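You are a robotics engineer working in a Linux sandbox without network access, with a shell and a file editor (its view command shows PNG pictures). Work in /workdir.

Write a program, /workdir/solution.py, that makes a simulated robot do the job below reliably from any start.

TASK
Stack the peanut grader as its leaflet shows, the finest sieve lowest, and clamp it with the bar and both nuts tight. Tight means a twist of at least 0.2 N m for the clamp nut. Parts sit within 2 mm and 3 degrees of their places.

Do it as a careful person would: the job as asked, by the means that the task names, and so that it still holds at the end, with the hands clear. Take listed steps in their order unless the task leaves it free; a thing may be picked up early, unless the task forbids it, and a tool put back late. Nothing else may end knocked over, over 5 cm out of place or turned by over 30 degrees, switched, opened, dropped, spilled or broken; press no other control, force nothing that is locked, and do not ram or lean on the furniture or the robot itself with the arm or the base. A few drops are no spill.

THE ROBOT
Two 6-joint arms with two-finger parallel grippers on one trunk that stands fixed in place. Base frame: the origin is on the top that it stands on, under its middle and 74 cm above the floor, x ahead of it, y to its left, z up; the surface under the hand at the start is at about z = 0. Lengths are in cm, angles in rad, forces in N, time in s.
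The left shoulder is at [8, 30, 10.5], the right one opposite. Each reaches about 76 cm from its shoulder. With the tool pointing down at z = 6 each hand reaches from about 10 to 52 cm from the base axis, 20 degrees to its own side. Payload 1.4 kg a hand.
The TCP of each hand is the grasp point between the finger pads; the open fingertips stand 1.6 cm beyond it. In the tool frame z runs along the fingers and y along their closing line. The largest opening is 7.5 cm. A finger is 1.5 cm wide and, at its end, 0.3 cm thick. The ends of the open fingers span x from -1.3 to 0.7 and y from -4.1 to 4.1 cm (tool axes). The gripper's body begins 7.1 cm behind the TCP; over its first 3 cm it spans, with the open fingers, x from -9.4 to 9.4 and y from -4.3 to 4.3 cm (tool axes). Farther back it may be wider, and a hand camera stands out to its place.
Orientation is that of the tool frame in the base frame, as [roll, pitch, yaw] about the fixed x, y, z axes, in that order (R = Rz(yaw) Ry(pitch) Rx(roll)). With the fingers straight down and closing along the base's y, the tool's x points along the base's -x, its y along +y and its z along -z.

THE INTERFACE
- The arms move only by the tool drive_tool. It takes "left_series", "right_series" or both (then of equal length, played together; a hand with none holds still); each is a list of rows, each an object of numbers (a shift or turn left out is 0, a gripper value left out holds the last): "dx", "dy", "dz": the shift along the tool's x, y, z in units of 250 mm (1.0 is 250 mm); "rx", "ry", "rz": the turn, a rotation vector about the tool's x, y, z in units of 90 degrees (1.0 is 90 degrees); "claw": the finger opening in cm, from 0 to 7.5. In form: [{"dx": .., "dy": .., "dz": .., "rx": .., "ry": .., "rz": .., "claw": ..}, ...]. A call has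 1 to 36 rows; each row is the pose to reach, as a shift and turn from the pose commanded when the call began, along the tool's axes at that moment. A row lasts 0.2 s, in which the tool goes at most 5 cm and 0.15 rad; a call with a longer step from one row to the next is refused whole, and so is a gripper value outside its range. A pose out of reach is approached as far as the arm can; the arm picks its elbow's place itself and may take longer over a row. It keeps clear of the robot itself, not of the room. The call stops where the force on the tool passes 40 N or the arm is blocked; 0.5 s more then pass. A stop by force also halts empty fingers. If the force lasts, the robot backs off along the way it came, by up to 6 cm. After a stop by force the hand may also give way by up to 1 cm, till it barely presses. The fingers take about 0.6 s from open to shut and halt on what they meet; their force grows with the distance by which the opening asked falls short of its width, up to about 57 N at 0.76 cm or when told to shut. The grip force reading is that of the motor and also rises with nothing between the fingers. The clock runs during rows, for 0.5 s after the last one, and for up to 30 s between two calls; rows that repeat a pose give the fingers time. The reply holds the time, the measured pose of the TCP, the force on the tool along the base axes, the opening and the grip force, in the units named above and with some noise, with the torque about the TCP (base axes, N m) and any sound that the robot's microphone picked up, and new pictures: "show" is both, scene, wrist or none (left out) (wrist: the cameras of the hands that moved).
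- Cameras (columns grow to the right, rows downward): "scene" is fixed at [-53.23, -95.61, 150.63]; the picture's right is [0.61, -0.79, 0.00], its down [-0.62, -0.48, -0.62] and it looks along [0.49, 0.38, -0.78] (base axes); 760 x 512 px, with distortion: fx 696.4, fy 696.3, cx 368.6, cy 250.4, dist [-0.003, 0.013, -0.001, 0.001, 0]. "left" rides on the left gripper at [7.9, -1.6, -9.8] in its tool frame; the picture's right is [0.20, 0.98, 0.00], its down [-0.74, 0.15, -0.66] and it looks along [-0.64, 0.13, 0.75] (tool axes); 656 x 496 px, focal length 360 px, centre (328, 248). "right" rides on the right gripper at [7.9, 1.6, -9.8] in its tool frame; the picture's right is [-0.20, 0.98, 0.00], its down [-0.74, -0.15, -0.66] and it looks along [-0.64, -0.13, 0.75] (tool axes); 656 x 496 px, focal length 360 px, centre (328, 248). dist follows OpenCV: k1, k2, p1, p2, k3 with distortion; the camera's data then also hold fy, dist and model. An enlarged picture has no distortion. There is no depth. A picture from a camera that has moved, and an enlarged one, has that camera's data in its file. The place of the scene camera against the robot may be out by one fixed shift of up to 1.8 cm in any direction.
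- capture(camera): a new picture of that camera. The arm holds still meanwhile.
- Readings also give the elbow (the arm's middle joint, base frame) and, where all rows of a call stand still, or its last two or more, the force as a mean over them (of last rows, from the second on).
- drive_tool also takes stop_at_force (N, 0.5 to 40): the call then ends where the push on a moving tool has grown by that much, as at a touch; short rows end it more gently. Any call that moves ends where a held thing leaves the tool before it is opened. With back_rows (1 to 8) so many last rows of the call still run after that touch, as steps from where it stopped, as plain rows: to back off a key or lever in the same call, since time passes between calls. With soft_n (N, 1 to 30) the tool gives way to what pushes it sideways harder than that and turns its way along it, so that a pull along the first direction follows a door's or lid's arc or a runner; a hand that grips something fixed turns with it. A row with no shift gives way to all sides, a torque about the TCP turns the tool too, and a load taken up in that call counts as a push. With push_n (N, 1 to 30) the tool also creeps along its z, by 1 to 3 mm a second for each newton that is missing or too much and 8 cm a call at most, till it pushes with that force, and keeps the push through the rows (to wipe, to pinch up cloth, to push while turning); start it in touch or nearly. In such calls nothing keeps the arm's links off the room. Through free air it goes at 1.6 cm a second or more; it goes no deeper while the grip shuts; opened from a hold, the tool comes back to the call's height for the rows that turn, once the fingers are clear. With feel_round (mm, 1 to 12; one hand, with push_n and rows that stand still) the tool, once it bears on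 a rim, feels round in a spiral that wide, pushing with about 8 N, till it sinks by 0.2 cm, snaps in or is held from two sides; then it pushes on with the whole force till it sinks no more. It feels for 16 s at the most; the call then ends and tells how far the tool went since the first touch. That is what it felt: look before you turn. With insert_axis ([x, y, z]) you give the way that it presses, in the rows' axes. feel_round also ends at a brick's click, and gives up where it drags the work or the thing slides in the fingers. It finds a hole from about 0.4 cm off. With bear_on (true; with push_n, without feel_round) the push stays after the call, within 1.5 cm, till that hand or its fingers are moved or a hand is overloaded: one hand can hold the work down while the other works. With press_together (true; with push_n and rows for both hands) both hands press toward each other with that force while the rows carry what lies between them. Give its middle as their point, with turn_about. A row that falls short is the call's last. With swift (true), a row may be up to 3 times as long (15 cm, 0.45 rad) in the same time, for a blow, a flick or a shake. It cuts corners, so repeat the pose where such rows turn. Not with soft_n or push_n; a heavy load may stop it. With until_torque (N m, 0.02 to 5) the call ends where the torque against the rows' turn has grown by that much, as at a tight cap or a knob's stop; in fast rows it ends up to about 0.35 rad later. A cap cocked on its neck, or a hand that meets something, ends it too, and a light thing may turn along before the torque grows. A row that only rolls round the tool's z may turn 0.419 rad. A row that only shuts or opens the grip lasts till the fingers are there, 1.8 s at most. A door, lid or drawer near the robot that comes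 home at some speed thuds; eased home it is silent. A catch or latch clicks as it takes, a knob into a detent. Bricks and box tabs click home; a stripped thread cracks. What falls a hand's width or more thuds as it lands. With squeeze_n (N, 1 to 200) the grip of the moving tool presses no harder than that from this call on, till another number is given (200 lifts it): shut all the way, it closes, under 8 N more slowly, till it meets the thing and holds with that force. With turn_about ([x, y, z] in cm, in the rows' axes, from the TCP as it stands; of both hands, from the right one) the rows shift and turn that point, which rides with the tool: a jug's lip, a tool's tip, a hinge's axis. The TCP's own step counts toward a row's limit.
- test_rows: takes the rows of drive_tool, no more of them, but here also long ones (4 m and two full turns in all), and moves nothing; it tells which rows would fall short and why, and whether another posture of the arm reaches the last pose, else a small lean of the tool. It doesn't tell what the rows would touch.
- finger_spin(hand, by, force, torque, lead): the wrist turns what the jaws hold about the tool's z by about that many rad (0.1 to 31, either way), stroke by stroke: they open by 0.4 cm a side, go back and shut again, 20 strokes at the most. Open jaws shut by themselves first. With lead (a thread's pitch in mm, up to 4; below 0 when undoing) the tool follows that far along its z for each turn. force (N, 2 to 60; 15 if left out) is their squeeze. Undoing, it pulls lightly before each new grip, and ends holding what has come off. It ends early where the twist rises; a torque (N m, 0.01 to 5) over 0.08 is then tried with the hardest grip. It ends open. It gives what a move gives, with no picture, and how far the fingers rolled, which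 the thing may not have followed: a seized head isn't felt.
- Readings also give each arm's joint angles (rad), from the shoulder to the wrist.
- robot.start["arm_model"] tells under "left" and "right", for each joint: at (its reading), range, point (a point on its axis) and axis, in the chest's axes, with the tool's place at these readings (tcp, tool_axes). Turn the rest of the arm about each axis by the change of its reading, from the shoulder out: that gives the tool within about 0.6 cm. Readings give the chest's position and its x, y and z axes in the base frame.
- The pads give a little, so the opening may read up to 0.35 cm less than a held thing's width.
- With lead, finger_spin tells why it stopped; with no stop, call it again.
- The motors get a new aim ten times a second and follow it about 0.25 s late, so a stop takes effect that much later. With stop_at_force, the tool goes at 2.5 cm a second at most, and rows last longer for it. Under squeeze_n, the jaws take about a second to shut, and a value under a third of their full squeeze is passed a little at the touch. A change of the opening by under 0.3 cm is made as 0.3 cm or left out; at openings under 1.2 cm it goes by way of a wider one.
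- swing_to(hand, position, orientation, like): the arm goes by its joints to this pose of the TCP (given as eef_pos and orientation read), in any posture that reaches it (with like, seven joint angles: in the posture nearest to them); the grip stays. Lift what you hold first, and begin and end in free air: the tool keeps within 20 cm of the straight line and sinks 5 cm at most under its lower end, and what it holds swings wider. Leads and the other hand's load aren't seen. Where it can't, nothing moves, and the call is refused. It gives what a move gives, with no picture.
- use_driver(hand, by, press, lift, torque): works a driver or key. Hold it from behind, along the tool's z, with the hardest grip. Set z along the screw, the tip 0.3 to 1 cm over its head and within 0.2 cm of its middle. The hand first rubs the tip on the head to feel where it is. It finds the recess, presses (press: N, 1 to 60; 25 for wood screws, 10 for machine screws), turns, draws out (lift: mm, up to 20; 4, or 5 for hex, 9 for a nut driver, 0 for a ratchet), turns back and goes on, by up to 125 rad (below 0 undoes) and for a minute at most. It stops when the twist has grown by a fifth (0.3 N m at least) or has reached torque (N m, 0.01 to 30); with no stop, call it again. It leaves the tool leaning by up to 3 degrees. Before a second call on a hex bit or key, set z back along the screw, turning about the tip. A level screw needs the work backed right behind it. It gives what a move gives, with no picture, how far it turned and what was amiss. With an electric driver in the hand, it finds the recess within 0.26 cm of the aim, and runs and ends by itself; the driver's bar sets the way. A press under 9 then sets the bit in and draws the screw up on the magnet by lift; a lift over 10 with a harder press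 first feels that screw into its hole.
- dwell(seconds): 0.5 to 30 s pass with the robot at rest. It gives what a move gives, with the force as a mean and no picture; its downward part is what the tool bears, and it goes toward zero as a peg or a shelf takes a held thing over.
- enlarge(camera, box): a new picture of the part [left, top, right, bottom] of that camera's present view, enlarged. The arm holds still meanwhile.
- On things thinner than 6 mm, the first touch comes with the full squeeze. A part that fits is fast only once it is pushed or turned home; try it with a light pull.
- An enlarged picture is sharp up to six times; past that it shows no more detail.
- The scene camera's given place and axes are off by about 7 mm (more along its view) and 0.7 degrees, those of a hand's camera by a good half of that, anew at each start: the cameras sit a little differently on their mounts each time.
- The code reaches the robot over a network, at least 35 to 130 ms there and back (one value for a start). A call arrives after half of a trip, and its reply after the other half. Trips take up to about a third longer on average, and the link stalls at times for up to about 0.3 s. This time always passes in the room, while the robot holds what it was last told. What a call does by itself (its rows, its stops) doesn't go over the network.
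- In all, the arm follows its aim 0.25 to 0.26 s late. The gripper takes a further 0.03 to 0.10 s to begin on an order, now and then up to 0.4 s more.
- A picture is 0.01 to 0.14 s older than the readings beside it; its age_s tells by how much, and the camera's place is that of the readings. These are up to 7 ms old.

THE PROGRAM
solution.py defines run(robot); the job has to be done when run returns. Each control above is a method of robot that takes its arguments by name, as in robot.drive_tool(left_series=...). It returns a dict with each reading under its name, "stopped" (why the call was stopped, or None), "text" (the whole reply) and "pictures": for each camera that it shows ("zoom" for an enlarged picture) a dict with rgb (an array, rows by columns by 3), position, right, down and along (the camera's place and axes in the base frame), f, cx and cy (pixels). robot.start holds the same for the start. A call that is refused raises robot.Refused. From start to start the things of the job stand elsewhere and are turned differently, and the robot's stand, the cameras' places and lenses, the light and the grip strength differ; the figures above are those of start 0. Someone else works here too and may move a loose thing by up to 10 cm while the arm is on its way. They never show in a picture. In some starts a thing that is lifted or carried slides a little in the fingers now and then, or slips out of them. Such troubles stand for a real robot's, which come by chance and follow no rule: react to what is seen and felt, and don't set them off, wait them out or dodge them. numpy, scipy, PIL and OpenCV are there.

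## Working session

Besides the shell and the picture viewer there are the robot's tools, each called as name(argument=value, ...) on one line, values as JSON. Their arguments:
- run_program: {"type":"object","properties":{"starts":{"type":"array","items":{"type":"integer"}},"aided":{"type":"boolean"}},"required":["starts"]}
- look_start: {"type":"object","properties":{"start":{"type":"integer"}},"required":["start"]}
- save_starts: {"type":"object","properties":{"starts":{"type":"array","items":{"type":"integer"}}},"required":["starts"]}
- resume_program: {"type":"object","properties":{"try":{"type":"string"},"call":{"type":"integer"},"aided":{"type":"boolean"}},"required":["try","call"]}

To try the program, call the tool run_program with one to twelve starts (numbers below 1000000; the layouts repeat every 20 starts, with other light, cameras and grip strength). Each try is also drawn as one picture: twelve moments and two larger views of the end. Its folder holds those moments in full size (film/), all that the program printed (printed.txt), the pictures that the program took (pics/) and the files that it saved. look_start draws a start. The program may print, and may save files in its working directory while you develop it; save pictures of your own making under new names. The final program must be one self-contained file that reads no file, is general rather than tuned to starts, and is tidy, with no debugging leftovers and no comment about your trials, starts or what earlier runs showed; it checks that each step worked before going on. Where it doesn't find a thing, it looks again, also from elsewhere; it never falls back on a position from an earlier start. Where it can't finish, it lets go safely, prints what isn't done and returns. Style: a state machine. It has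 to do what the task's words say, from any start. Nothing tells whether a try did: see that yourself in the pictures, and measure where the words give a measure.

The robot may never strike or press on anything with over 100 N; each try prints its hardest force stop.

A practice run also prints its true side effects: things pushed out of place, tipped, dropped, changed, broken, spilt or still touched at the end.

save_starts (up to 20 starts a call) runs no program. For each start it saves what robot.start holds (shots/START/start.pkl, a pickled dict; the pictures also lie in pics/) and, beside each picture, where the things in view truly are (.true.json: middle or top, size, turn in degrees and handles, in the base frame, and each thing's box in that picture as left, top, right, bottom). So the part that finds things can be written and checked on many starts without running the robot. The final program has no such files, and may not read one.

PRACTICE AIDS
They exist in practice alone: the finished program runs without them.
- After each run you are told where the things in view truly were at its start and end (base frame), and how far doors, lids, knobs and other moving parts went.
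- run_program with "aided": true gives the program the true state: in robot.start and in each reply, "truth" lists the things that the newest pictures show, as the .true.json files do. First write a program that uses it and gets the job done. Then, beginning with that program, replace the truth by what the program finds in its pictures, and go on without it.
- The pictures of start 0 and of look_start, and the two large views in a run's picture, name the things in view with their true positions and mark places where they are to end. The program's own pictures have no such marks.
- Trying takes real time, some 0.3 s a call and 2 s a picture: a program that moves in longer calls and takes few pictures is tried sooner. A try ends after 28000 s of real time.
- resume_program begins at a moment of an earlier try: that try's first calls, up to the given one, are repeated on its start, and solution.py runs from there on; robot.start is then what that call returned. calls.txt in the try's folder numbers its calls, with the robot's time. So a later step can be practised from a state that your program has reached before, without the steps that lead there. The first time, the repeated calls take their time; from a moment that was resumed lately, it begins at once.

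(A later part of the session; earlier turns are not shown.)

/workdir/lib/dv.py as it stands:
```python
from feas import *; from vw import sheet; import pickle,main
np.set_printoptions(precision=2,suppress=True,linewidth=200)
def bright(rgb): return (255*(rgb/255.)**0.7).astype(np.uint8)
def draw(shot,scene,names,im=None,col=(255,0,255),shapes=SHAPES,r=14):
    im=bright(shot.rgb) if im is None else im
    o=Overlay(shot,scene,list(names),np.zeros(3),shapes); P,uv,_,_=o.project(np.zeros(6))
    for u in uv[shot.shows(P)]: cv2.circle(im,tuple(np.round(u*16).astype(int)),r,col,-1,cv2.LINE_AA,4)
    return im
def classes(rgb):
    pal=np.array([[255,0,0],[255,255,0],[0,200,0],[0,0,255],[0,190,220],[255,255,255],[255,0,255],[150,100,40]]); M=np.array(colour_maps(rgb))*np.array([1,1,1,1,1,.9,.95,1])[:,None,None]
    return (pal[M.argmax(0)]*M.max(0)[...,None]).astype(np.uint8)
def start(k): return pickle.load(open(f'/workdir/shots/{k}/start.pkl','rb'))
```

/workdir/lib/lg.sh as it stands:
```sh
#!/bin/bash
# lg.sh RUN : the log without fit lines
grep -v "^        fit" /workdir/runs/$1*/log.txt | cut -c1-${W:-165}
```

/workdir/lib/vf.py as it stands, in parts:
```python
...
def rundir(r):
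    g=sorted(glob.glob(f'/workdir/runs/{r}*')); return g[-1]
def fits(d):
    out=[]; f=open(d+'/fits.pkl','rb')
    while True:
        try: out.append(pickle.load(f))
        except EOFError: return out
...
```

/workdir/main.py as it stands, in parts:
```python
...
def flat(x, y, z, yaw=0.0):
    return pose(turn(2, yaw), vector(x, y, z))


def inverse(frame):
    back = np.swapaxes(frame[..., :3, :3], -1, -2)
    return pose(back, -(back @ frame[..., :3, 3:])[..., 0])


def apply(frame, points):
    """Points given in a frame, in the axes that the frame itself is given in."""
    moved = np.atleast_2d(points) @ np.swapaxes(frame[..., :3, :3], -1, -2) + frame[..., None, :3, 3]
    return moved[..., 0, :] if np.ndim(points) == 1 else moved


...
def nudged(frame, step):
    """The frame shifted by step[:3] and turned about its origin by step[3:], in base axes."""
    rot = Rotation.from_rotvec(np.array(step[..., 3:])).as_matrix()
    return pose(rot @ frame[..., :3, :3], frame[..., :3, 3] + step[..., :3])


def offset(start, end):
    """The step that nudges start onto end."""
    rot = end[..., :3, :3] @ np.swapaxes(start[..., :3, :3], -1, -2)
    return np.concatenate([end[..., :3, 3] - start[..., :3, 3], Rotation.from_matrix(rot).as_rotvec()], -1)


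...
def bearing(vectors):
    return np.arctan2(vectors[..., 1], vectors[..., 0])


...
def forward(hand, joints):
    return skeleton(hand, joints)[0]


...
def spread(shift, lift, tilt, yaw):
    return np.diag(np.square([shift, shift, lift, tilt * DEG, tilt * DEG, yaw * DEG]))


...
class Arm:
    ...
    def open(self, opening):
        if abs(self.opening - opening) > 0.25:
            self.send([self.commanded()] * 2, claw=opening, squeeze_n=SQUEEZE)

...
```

run_program(starts=[19], aided=true)

```text
start 19: the program ran to its end; ended at 528 s after 334 calls; force stops 0; side effects: grader bar is still touched; picture: runs/018_start19/film.png
truly, at the start (base frame, cm): grader stand middle [36.8, -0.4, 11.4], turned -90.0 degrees; catch pan middle [21.8, -20.7, 2.9], turned -26.0 degrees; blue sieve middle [45.3, 33.6, 2.9], turned 139.0 degrees; green sieve middle [49.8, -31.0, 2.9], turned 33.0 degrees; yellow sieve middle [28.3, 16.6, 2.9], turned -90.0 degrees; red sieve middle [24.0, 31.9, 2.9], turned 12.0 degrees; grader lid middle [26.6, -36.5, 2.6], turned -77.0 degrees; clamp bar middle [21.1, 1.0, 1.8], turned 115.0 degrees; clamp nut middle [42.3, 20.0, 1.9], turned 81.0 degrees; clamp nut middle [50.2, -2.9, 1.9], turned 101.0 degrees; peanut grader board middle [36.8, -0.4, 0.6], turned -90.0 degrees; peanut grader leaflet middle [64.4, 0.1, 13.3], turned -90.0 degrees
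truly, at the end (base frame, cm): grader stand middle [36.8, -0.4, 11.4], turned -90.0 degrees; catch pan middle [36.7, -0.5, 4.3], turned 30.0 degrees; blue sieve middle [36.8, -0.4, 7.1], turned 121.0 degrees; green sieve middle [36.8, -0.4, 9.8], turned 127.0 degrees; yellow sieve middle [36.8, -0.3, 12.6], turned -96.0 degrees; red sieve middle [36.9, -0.3, 15.3], turned -47.0 degrees; grader lid middle [36.9, -0.2, 17.8], turned -31.0 degrees; clamp bar middle [36.5, -0.4, 23.3], turned 88.0 degrees; clamp nut middle [42.3, 20.0, 1.9], turned 81.0 degrees; peanut grader board middle [36.8, -0.4, 0.6], turned -90.0 degrees; peanut grader leaflet middle [64.4, 0.1, 13.3], turned -90.0 degrees; lid finial middle [44.0, 1.7, 64.7], turned -90.0 degrees
[292] reach: the right hand finds no free way
[294] find: the right hand finds no free way
[310] carry: the left hand finds no free way
[316] align: the stand is out of sight
[322] align: the stand is out of sight
[328] align: the stand is out of sight
[334] align: the stand is out of sight
built 6 tight 0 setbacks {'blue': 1} calls 334 t 528.3 cpu 68
```

```bash
cd /workdir; lib/lg.sh 018 | sed 's/F \[[^]]*\]//'
```

```text
survey None [0] t=0 cpu=0
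calibrate None [10] t=14 cpu=4
take_stock None [28] t=59 cpu=9
   stand [ 0.21  1.05 -0.05] blue [-0.99  1.76 -0.18] green [ 1.87  1.42 -0.15] yellow [-0.64  0.78 -0.14] red [-1.34  0.71 -0.13] lid [1.48 0.64 0.  ] pan [0.88 0.4
choose None [33] t=66 cpu=19
reach pan [34] t=66 cpu=20
    plan pan right lean 40 side 1.0 pick 10 place 70 final True goal [37.01  0.65  2.6 ]
grasp pan [37] t=85 cpu=21
    shut [42] 0.35
carry pan [44] t=94 cpu=21
    sight [46] [11.81  0.88 -1.99] [ 1.7  -0.5  -0.23] load [ 1.65 -4.84  2.38]  TRUE [  0.5  -12.     3.35] tilt 0
align pan [47] t=102 cpu=22
    sight [48] [ 0.43  0.19 -1.53] [ 0.02 -0.5  -0.31] load [ 1.67 -4.84  2.37]  TRUE [ 0.3  -0.7   3.05] tilt 0
    sight [54] [ 0.27  0.15 -0.91] [ 0.56 -0.4  -0.05] load [ 1.66 -4.84  2.38]  TRUE [ 0.2  -0.4   2.35] tilt 0
    sight [57] [ 0.09  0.07 -1.04] [0.28 0.05 0.18] load [ 1.66 -4.84  2.38]  TRUE [ 0.1  -0.2   2.45] tilt 0
lower pan [57] t=113 cpu=23
    sight [59] [-0.23 -0.17  0.04] [-0.74  0.86 -0.03] load [ 1.65 -4.86  2.4 ]  TRUE [-0.   -0.1   1.45] tilt 0
release pan [59] t=116 cpu=23
    placed [63] pan [-0.06  0.03  1.34] tilt 0.3 TRUE [-0.   -0.1   1.35] tilt 0
choose pan [63] t=120 cpu=23
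reach blue [64] t=120 cpu=23
    plan blue left lean 35 side 1.0 pick 0 place -15 final False goal [48.56 16.1   1.2 ]
find blue [68] t=134 cpu=26
reach blue [73] t=138 cpu=27
    plan blue left lean 40 side -1.0 pick -40 place -65 final True goal [37.    0.67  5.35]
grasp blue [75] t=145 cpu=28
    shut [79] 0.32
carry blue [81] t=153 cpu=28
    sight [83] [12.15 -0.02 -1.67] [-1.23 -1.14 -0.04] load [1.76 4.81 2.3 ]  TRUE [ -0.3  -12.     5.55] tilt 0
align blue [84] t=162 cpu=30
    sight [85] [ 0.15 -0.15 -1.02] [-0.19 -0.28  0.22] load [1.75 4.82 2.33]  TRUE [-0.1  -0.3   5.15] tilt 0
    sight [91] [ 0.09 -0.24 -1.08] [ 0.26 -0.29 -0.16] load [1.76 4.81 2.32]  TRUE [ 0.1  -0.1   5.15] tilt 0
    sight [97] [-0.24  0.07 -0.99] [-0.15 -0.02  0.01] load [1.75 4.81 2.32]  TRUE [0.2  0.1  5.05] tilt 0
    sight [103] [ 0.02  0.05 -1.02] [ 0.26  0.13 -0.12] load [1.74 4.82 2.33]  TRUE [ 0.1  -0.1   5.15] tilt 0
lower blue [103] t=182 cpu=31
    sight [105] [ 0.01  0.07 -0.03] [-0.03  0.35  0.12] load [1.73 4.82 2.33]  TRUE [ 0.1  -0.1   4.15] tilt 0
release blue [105] t=185 cpu=31
    placed [109] blue [ 0.01 -0.07  4.18] tilt 0.3 TRUE [ 0.1  -0.1   4.15] tilt 0
choose blue [109] t=189 cpu=31
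reach green [110] t=189 cpu=31
    plan green right lean 35 side -1.0 pick 0 place 45 final False goal [ 29.8  -19.58   1.2 ]
grasp green [114] t=204 cpu=33
    shut [118] 0.31
carry green [120] t=212 cpu=34
set_down green [121] t=216 cpu=34
release green [122] t=218 cpu=34
reach green [126] t=223 cpu=35
    plan green right lean 40 side 1.0 pick 20 place 70 final True goal [37.01  0.56  8.1 ]
grasp green [129] t=228 cpu=36
    shut [133] 0.32
carry green [135] t=236 cpu=36
    sight [137] [11.21  0.4  -2.3 ] [-0.2  -0.48  0.02] load [ 1.5  -4.89  2.08]  TRUE [  0.2  -11.5    9.15] tilt 0
align green [138] t=244 cpu=37
    sight [139] [ 0.66  0.06 -1.48] [ 0.51 -0.03 -0.09] load [ 1.51 -4.87  2.07]  TRUE [ 0.1  -0.8   8.35] tilt 0
    sight [145] [ 0.21  0.33 -0.55] [ 0.87 -0.47  0.05] load [ 1.53 -4.86  2.03]  TRUE [ 0.4  -0.3   7.35] tilt 0
    sight [151] [-0.01  0.05 -0.83] [ 0.67 -0.33  0.14] load [ 1.55 -4.86  2.04]  TRUE [ 0.1  -0.1   7.75] tilt 0
lower green [151] t=258 cpu=38
    sight [153] [-0.03 -0.01 -0.02] [-0.32 -0.11  0.04] load [ 1.5  -4.87  2.02]  TRUE [ 0.1  -0.1   6.85] tilt 0
release green [153] t=261 cpu=38
    placed [157] green [-0.01  0.01  6.83] tilt 0.3 TRUE [ 0.1  -0.1   6.85] tilt 0
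choose green [157] t=265 cpu=38
reach yellow [158] t=265 cpu=38
    plan yellow right lean 40 side 1.0 pick 65 place 65 final True goal [37.03  0.44 10.85]
grasp yellow [161] t=272 cpu=40
    shut [166] 0.32
carry yellow [168] t=281 cpu=40
    sight [170] [11.89  0.65 -2.66] [ 0.35 -0.05 -0.1 ] load [ 1.63 -4.87  2.18]  TRUE [  0.3  -12.    12.25] tilt 0
align yellow [171] t=289 cpu=41
    sight [172] [ 0.31  0.28 -1.29] [ 1.26 -1.57  0.14] load [ 1.65 -4.83  2.15]  TRUE [ 0.3  -0.3  10.95] tilt 0
    sight [178] [-0.03  0.08 -0.93] [-0.25  0.61 -0.09] load [ 1.6  -4.88  2.19]  TRUE [ 0.1   0.   10.55] tilt 0
lower yellow [178] t=296 cpu=42
    sight [180] [ 0.03 -0.   -0.05] [-0.46 -0.04  0.03] load [ 1.6  -4.85  2.14]  TRUE [-0.1   0.    9.65] tilt 0
release yellow [180] t=299 cpu=42
    placed [184] yellow [ 0.02 -0.01  9.55] tilt 0.7 TRUE [-0.1   0.    9.65] tilt 0
choose yellow [184] t=304 cpu=42
reach red [185] t=304 cpu=42
    plan red left lean 35 side -1.0 pick 35 place 15 final False goal [28.22 25.39  1.2 ]
grasp red [189] t=318 cpu=44
    shut [195] 0.29
carry red [197] t=328 cpu=45
set_down red [198] t=330 cpu=45
release red [199] t=332 cpu=45
reach red [203] t=337 cpu=45
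    plan red left lean 35 side -1.0 pick 0 place -45 final True goal [37.11  0.56 13.6 ]
grasp red [206] t=341 cpu=46
    shut [210] 0.29
carry red [212] t=349 cpu=46
    sight [214] [11.46  0.12 -2.5 ] [-0.07  0.34  0.46] load [1.41 4.86 2.58]  TRUE [ -0.2  -11.6   14.85] tilt 0
align red [215] t=358 cpu=48
    sight [216] [ 0.03  0.08 -1.79] [ 0.02 -0.17 -0.2 ] load [1.42 4.86 2.57]  TRUE [ 0.    0.   14.25] tilt 0
    sight [222] [-0.08 -0.14 -0.78] [-0.37 -0.22 -0.07] load [1.43 4.86 2.56]  TRUE [-0.2   0.1  13.25] tilt 0
    sight [228] [ 0.14 -0.34 -0.95] [0.31 0.22 0.06] load [1.42 4.86 2.57]  TRUE [-0.2   0.   13.25] tilt 0
    sight [234] [-0.23  0.33 -1.05] [-0.03 -0.32  0.09] load [1.42 4.86 2.57]  TRUE [ 0.3   0.3  13.45] tilt 0
    sight [240] [-0.02 -0.02 -0.99] [0.03 0.13 0.05] load [1.41 4.86 2.56]  TRUE [-0.1   0.   13.45] tilt 0
lower red [240] t=384 cpu=49
    sight [242] [-0.1   0.02 -0.  ] [ 0.1   0.53 -0.05] load [1.38 4.9  2.55]  TRUE [ 0.    0.   12.45] tilt 0
release red [242] t=387 cpu=49
    placed [246] red [ 0.04  0.04 12.35] tilt 0.0 TRUE [ 0.    0.   12.35] tilt 0
choose red [246] t=391 cpu=49
reach lid [247] t=391 cpu=49
    plan lid right lean 35 side 0.0 pick -45 place -15 final False goal [ 25.81 -19.72   1.2 ]
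grasp lid [251] t=404 cpu=51
    shut [257] 2.67
carry lid [259] t=415 cpu=51
set_down lid [260] t=418 cpu=52
release lid [261] t=420 cpu=52
reach lid [265] t=425 cpu=52
    plan lid right lean 35 side 0.0 pick -5 place 10 final True goal [37.12  0.61 16.35]
grasp lid [268] t=429 cpu=52
    shut [272] 2.67
carry lid [274] t=437 cpu=53
    sight [276] [11.85  0.06 -2.25] [-0.04 -0.1  -0.07] load [ 1.19 -0.03  2.75]  TRUE [ -0.4  -11.9   17.45] tilt 0
align lid [277] t=445 cpu=54
    sight [278] [ 0.24 -0.03 -1.98] [-0.01 -0.1  -0.25] load [ 1.19 -0.03  2.76]  TRUE [-0.1  -0.3  17.25] tilt 0
    sight [284] [ 0.11  0.02 -0.94] [ 0.08 -0.16  0.06] load [ 1.2  -0.03  2.75]  TRUE [-0.   -0.1  16.15] tilt 0
lower lid [284] t=452 cpu=54
    sight [286] [ 0.03 -0.09 -0.07] [-0.6   0.68 -0.1 ] load [ 1.21 -0.04  2.74]  TRUE [-0.2   0.1  15.15] tilt 0
release lid [286] t=455 cpu=55
    placed [290] lid [-0.04  0.11 15.22] tilt 0.0 TRUE [-0.2   0.1  15.15] tilt 0
choose lid [290] t=460 cpu=55
reach bar [291] t=460 cpu=55
    plan bar left lean 40 side -1.0 pick -63 place 32 final False goal [32.22 25.53  1.2 ]
  TROUBLE the right hand finds no free way
recover bar [292] t=462 cpu=56
choose bar [293] t=465 cpu=56
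find bar [294] t=465 cpu=56
  TROUBLE the right hand finds no free way
recover bar [294] t=465 cpu=57
choose bar [295] t=468 cpu=57
find bar [296] t=468 cpu=57
reach bar [302] t=476 cpu=60
    plan bar left lean 40 side 0.0 pick -63 place -90 final True goal [37.08  0.52 19.34]
grasp bar [304] t=486 cpu=61
    shut [308] 2.32
carry bar [310] t=494 cpu=61
  TROUBLE the left hand finds no free way
recover bar [310] t=494 cpu=62
carry bar [312] t=499 cpu=62
    sight [314] [-0.21 -0.18 -4.2 ] [-0.55  0.62 -0.38] load [0.93 0.   1.46]  TRUE [-0.2   0.   22.65] tilt 0
align bar [315] t=505 cpu=63
  TROUBLE the stand is out of sight
recover bar [316] t=506 cpu=64
carry bar [318] t=509 cpu=64
    sight [320] [ 0.05  0.01 -4.52] [0.4  0.62 0.19] load [0.93 0.   1.45]  TRUE [-0.1  -0.1  22.85] tilt 0
align bar [321] t=512 cpu=65
  TROUBLE the stand is out of sight
recover bar [322] t=513 cpu=65
carry bar [324] t=516 cpu=65
    sight [326] [-0.12  0.1  -4.83] [0.5  0.73 0.1 ] load [0.93 0.   1.46]  TRUE [-0.1   0.1  23.25] tilt 0
align bar [327] t=520 cpu=66
  TROUBLE the stand is out of sight
recover bar [328] t=521 cpu=66
carry bar [330] t=524 cpu=67
    sight [332] [ 0.07 -0.1  -4.29] [-0.25 -0.02 -0.02] load [0.93 0.   1.45]  TRUE [-0.3  -0.1  22.75] tilt 0
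align bar [333] t=528 cpu=67
  TROUBLE the stand is out of sight
recover bar [334] t=528 cpu=68
```

View /workdir/runs/018_start19/film.png

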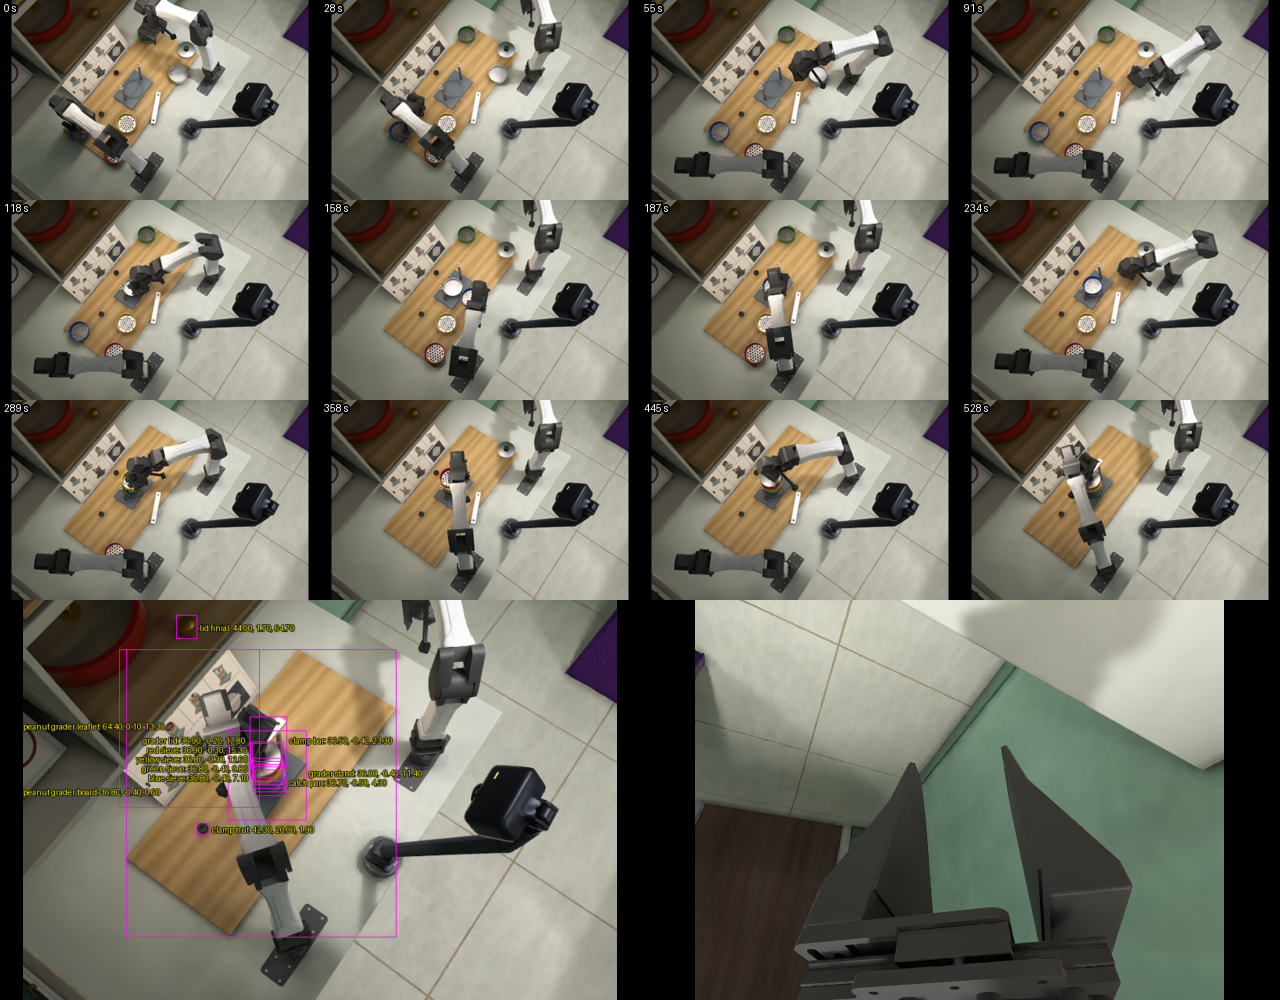

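```bash
cd /workdir; grep -A16 "^carry bar \[312" runs/018*/log.txt | cut -c1-150;  python lib/vf.py 018 $(grep -A7 "^carry bar \[312" runs/018*/log.txt | grep " fit " | awk '{print $2}' | head -4)
```

```text
carry bar [312] t=499 cpu=62
        fit 599 s109 bar ev 1.19 m 0.98 seen 0.59 step [0.01 0.03 0.01] [ 0.    0.3  -0.02]
        fit 600 s109 stand+ ev 0.07 m 0.24 seen 0.09 step [0.14 0.48 0.03] [-0.09  0.03 -1.49]
    sight [314] [-0.21 -0.18 -4.2 ] [-0.55  0.62 -0.38] load [0.93 0.   1.46] F [-7.5, 4.6, -9.7] TRUE [-0.2   0.   22.65] tilt 0
align bar [315] t=505 cpu=63
        fit 601 s110 bar ev 1.09 m 0.97 seen 0.59 step [0.01 0.   0.  ] [-0.03  0.33 -0.01]
        fit 602 s110 stand+ ev 0.17 m 0.36 seen 0.08 step [ 0.07  0.16 -0.35] [ 0.4   0.34 -1.41]
        fit 603 s110 stand+ ev 0.11 m 0.31 seen 0.08 step [-0.01 -0.26 -0.53] [-1.08  0.63 -1.2 ]
        fit 604 s110 stand+ ev -0.31 m 0.13 seen 0.16 step [-0.21 -0.14 -0.37] [-0.11  0.76  2.82]
        fit 605 s110 stand+ ev -0.26 m 0.20 seen 0.24 step [0.72 2.95 0.68] [-1.55  4.11  2.29]
        fit 606 s110 stand+ ev -0.08 m 0.15 seen 0.13 step [ 1.41  2.22 -0.18] [-4.06  3.79 -1.04]
        fit 607 s110 stand+ ev -0.17 m 0.27 seen 0.20 step [-0.58  5.   -1.68] [-3.32 -3.69 -1.09]
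        fit 608 s110 stand+ ev -0.27 m 0.22 seen 0.15 step [ 0.06  0.41 -1.3 ] [-1.39 -2.18 -2.77]
        fit 609 s110 stand+ ev -0.40 m 0.04 seen 0.33 step [ 0.25 -0.49  2.89] [ 3.43 -5.73  3.12]
        fit 610 s110 stand+ ev -0.71 m 0.05 seen 0.37 step [0.04 0.13 0.38] [-0.6   1.3   0.53]
        fit 611 s110 stand+ ev -0.53 m 0.12 seen 0.45 step [-0.97  1.71 -0.78] [ 1.7  -1.89 -2.89]
        fit 612 s110 stand+ ev -1.14 m 0.14 seen 0.38 step [ 0.32  0.29 -0.28] [-0.82  0.32  0.26]
```

View /workdir/view/a.png

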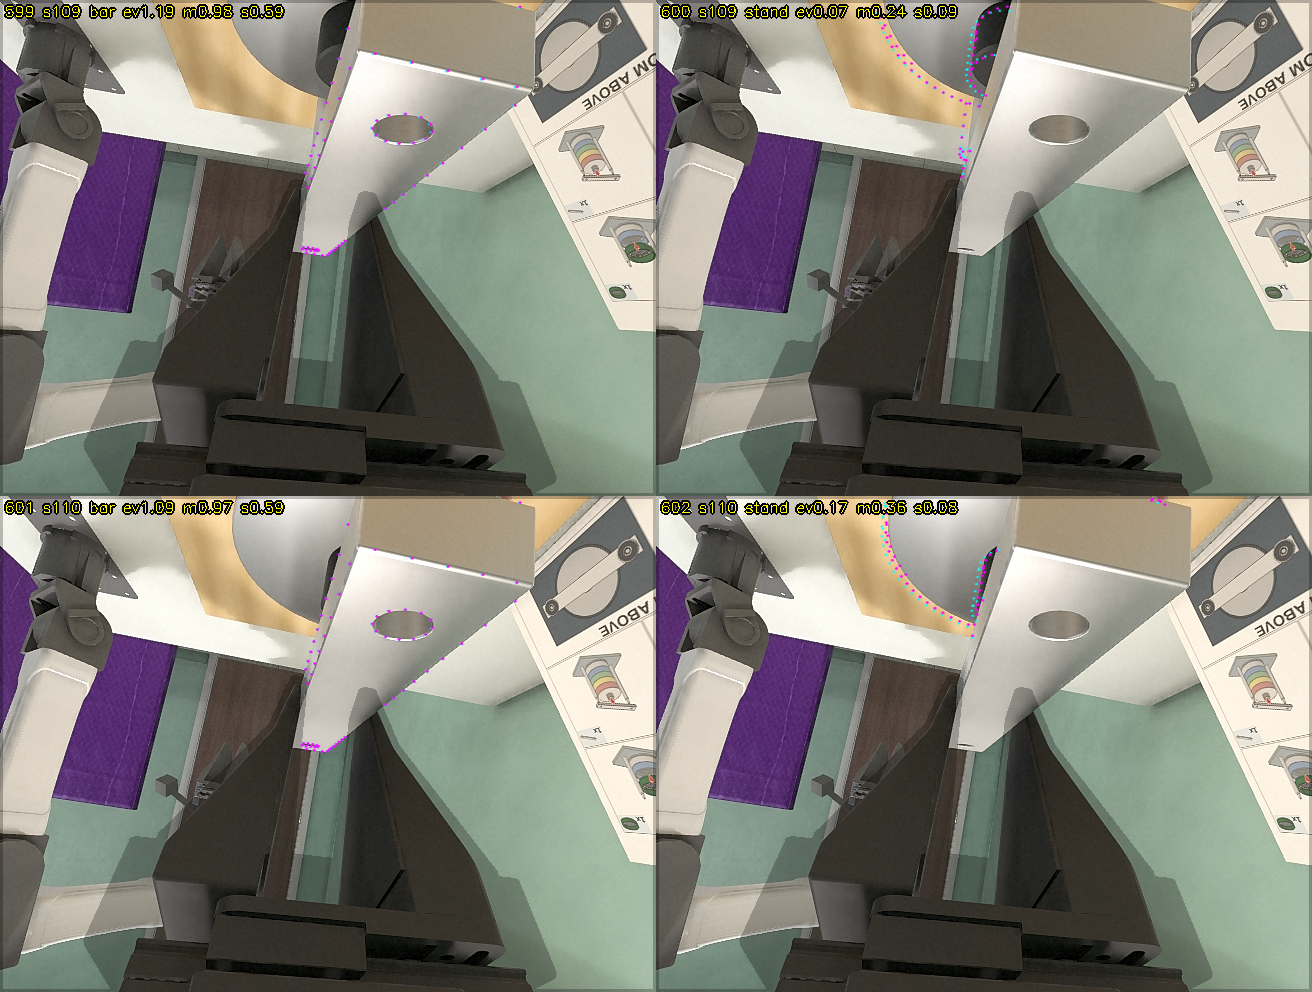

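```bash
cd /workdir; cat > lib/hyst.py <<'E'
import sys; sys.path.insert(0,'/workdir/lib')
from vf import *
from scipy.optimize import least_squares
def data(run):
    d=rundir(run); F=fits(d); D={}
    for sid,cam,scene,names,cov,frame,shapes,fit in F:
        if names[0]=='stand' and fit.matched>.55 and fit.seen>.12 and sid not in D:
            s=pickle.load(open(f'{d}/s{sid}.pkl','rb'))
            if s['hand']=='scene' or s['extra']['command'] is None: continue
            x=s['extra']; Rm=np.kron(np.eye(2),cam[:3,:3].T)
            D[sid]=dict(h=s['hand'],q=s['joints'],push=x['command']-s['joints'],seen=inverse(cam)@fit.frame,cov=Rm@fit.covariance@Rm.T,given=x['given'],mount=x['mount'],load=x['load'] is not None,reply=x['reply'],call=s['call'])
    return list(D.values())
def solve(D,feats,nf,verbose=True):
    out=[]
    def res(x,raw=False):
        r=[]
        for e in D:
            k=0 if e['h']=='left' else 12; q=e['q']+x[k:k+6]+feats(e,x[27:]); cam=forward(e['h'],q)@nudged(e['given'],x[k+6:k+12])
            m=offset(inverse(cam)@flat(x[24],x[25],1.2,x[26]),e['seen'])
            if raw:
                p=apply(inverse(e['mount']),np.zeros(3)); r.append(m[:3]+np.cross(m[3:],p-e['seen'][:3,3]))
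            else: r.append(np.linalg.solve(np.linalg.cholesky(2*e['cov']+spread(.03,.03,.1,.1)),m))
        return np.array(r) if raw else np.r_[np.concatenate(r),x[:24]/np.array(([.03]*6+[.35]*3+[.009]*3)*2),x[27:]/1]
    e=D[0]; S=forward(e['h'],e['q'])@e['mount']@e['seen']; x0=np.r_[np.zeros(24),S[0,3],S[1,3],bearing(S[:3,0]),np.zeros(nf)]
    o=least_squares(res,x0,loss='soft_l1',f_scale=2); R=res(o.x,True); L=[e['load'] for e in D]
    sd=np.sqrt(np.diag(np.linalg.inv(o.jac.T@o.jac)))
    if verbose: print(f'cost {o.cost:.0f} rms at tcp (loaded) {np.sqrt((R[L]**2).mean(0))}',np.round(o.x[27:],4).tolist(),'sd',np.round(sd[27:],4).tolist())
    return o.x
if __name__=='__main__':
    D=data(sys.argv[1]); print(len(D))
    solve(D,lambda e,x:0,0)
    solve(D,lambda e,x:x*e['push'],6)
    solve(D,lambda e,x:x*np.clip(e['push']/FRICTION*2,-1,1),6)
    solve(D,lambda e,x:x[:6]*e['push']+x[6:]*e['load'],12)
E
python lib/hyst.py 018
```

```text
43
cost 282 rms at tcp (loaded) [0.11 0.07 0.11] [] sd []
cost 259 rms at tcp (loaded) [0.11 0.07 0.11] [-0.1699, -0.0517, -0.0275, -0.0162, -0.0155, -0.0484] sd [0.0364, 0.0125, 0.0091, 0.0118, 0.0214, 0.0579]
cost 264 rms at tcp (loaded) [0.11 0.07 0.11] [-0.0011, -0.0008, -0.0005, -0.0003, 0.0001, -0.0006] sd [0.0003, 0.0002, 0.0002, 0.0003, 0.0003, 0.0008]
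cost 253 rms at tcp (loaded) [0.11 0.07 0.11] [-0.1725, -0.0693, -0.0361, -0.0193, -0.015, -0.0353, 0.0011, 0.0025, -0.0004, -0.001, 0.0029, 0.0027] sd [0.0381, 0.014, 0.0095, 0.0121, 0.0217, 0.0618, 0.0011, 0.0019, 0.0028, 0.0025, 0.0018, 0.0019]
```

```bash
cd /workdir; ls; ls lib src runs; wc -l src/*; cat build.sh
```

```text
__pycache__
build.sh
lib
main.py
pics
runs
shots
solution.py
src
start0
view
lib:
008_start19.pkl
008_start4.pkl
__pycache__
ba.pkl
ba.py
ba2.pkl
ba2.py
ba3.py
ba4.py
cal.py
dev.py
dv.py
ed.py
ex.py
feas.py
feas2.py
feas3.py
fing.py
fing2.py
fing3.py
hyst.py
kin.py
lay.py
lg.sh
show.py
t_scene.py
unwrap.py
vf.py
vis0.py
vw.py

runs:
002_start9
003_start4
004_start4
005_start9
006_start4
007_start4
008_start19
008_start4
009_start4
010_start4
011_start4
012_start26
012_start4
012_start5
013_start0
013_start15
013_start4
014_start4
015_start4
016_start4
017_start4
018_start19

src:
00_head.py
10_geometry.py
20_shapes.py
30_world.py
40_plans.py
50_vision.py
60_arm.py
70_eyes.py
80_job.py
90_run.py
   17 src/00_head.py
  204 src/10_geometry.py
  181 src/20_shapes.py
  133 src/30_world.py
  190 src/40_plans.py
  305 src/50_vision.py
  191 src/60_arm.py
  239 src/70_eyes.py
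  373 src/80_job.py
    2 src/90_run.py
 1835 total
#!/bin/bash
cd /workdir; python - <<'P'
import glob
open('main.py','w').write('\n\n\n'.join(open(f).read().strip('\n') for f in sorted(glob.glob('src/[0-9]*.py')))+'\n')
P
```

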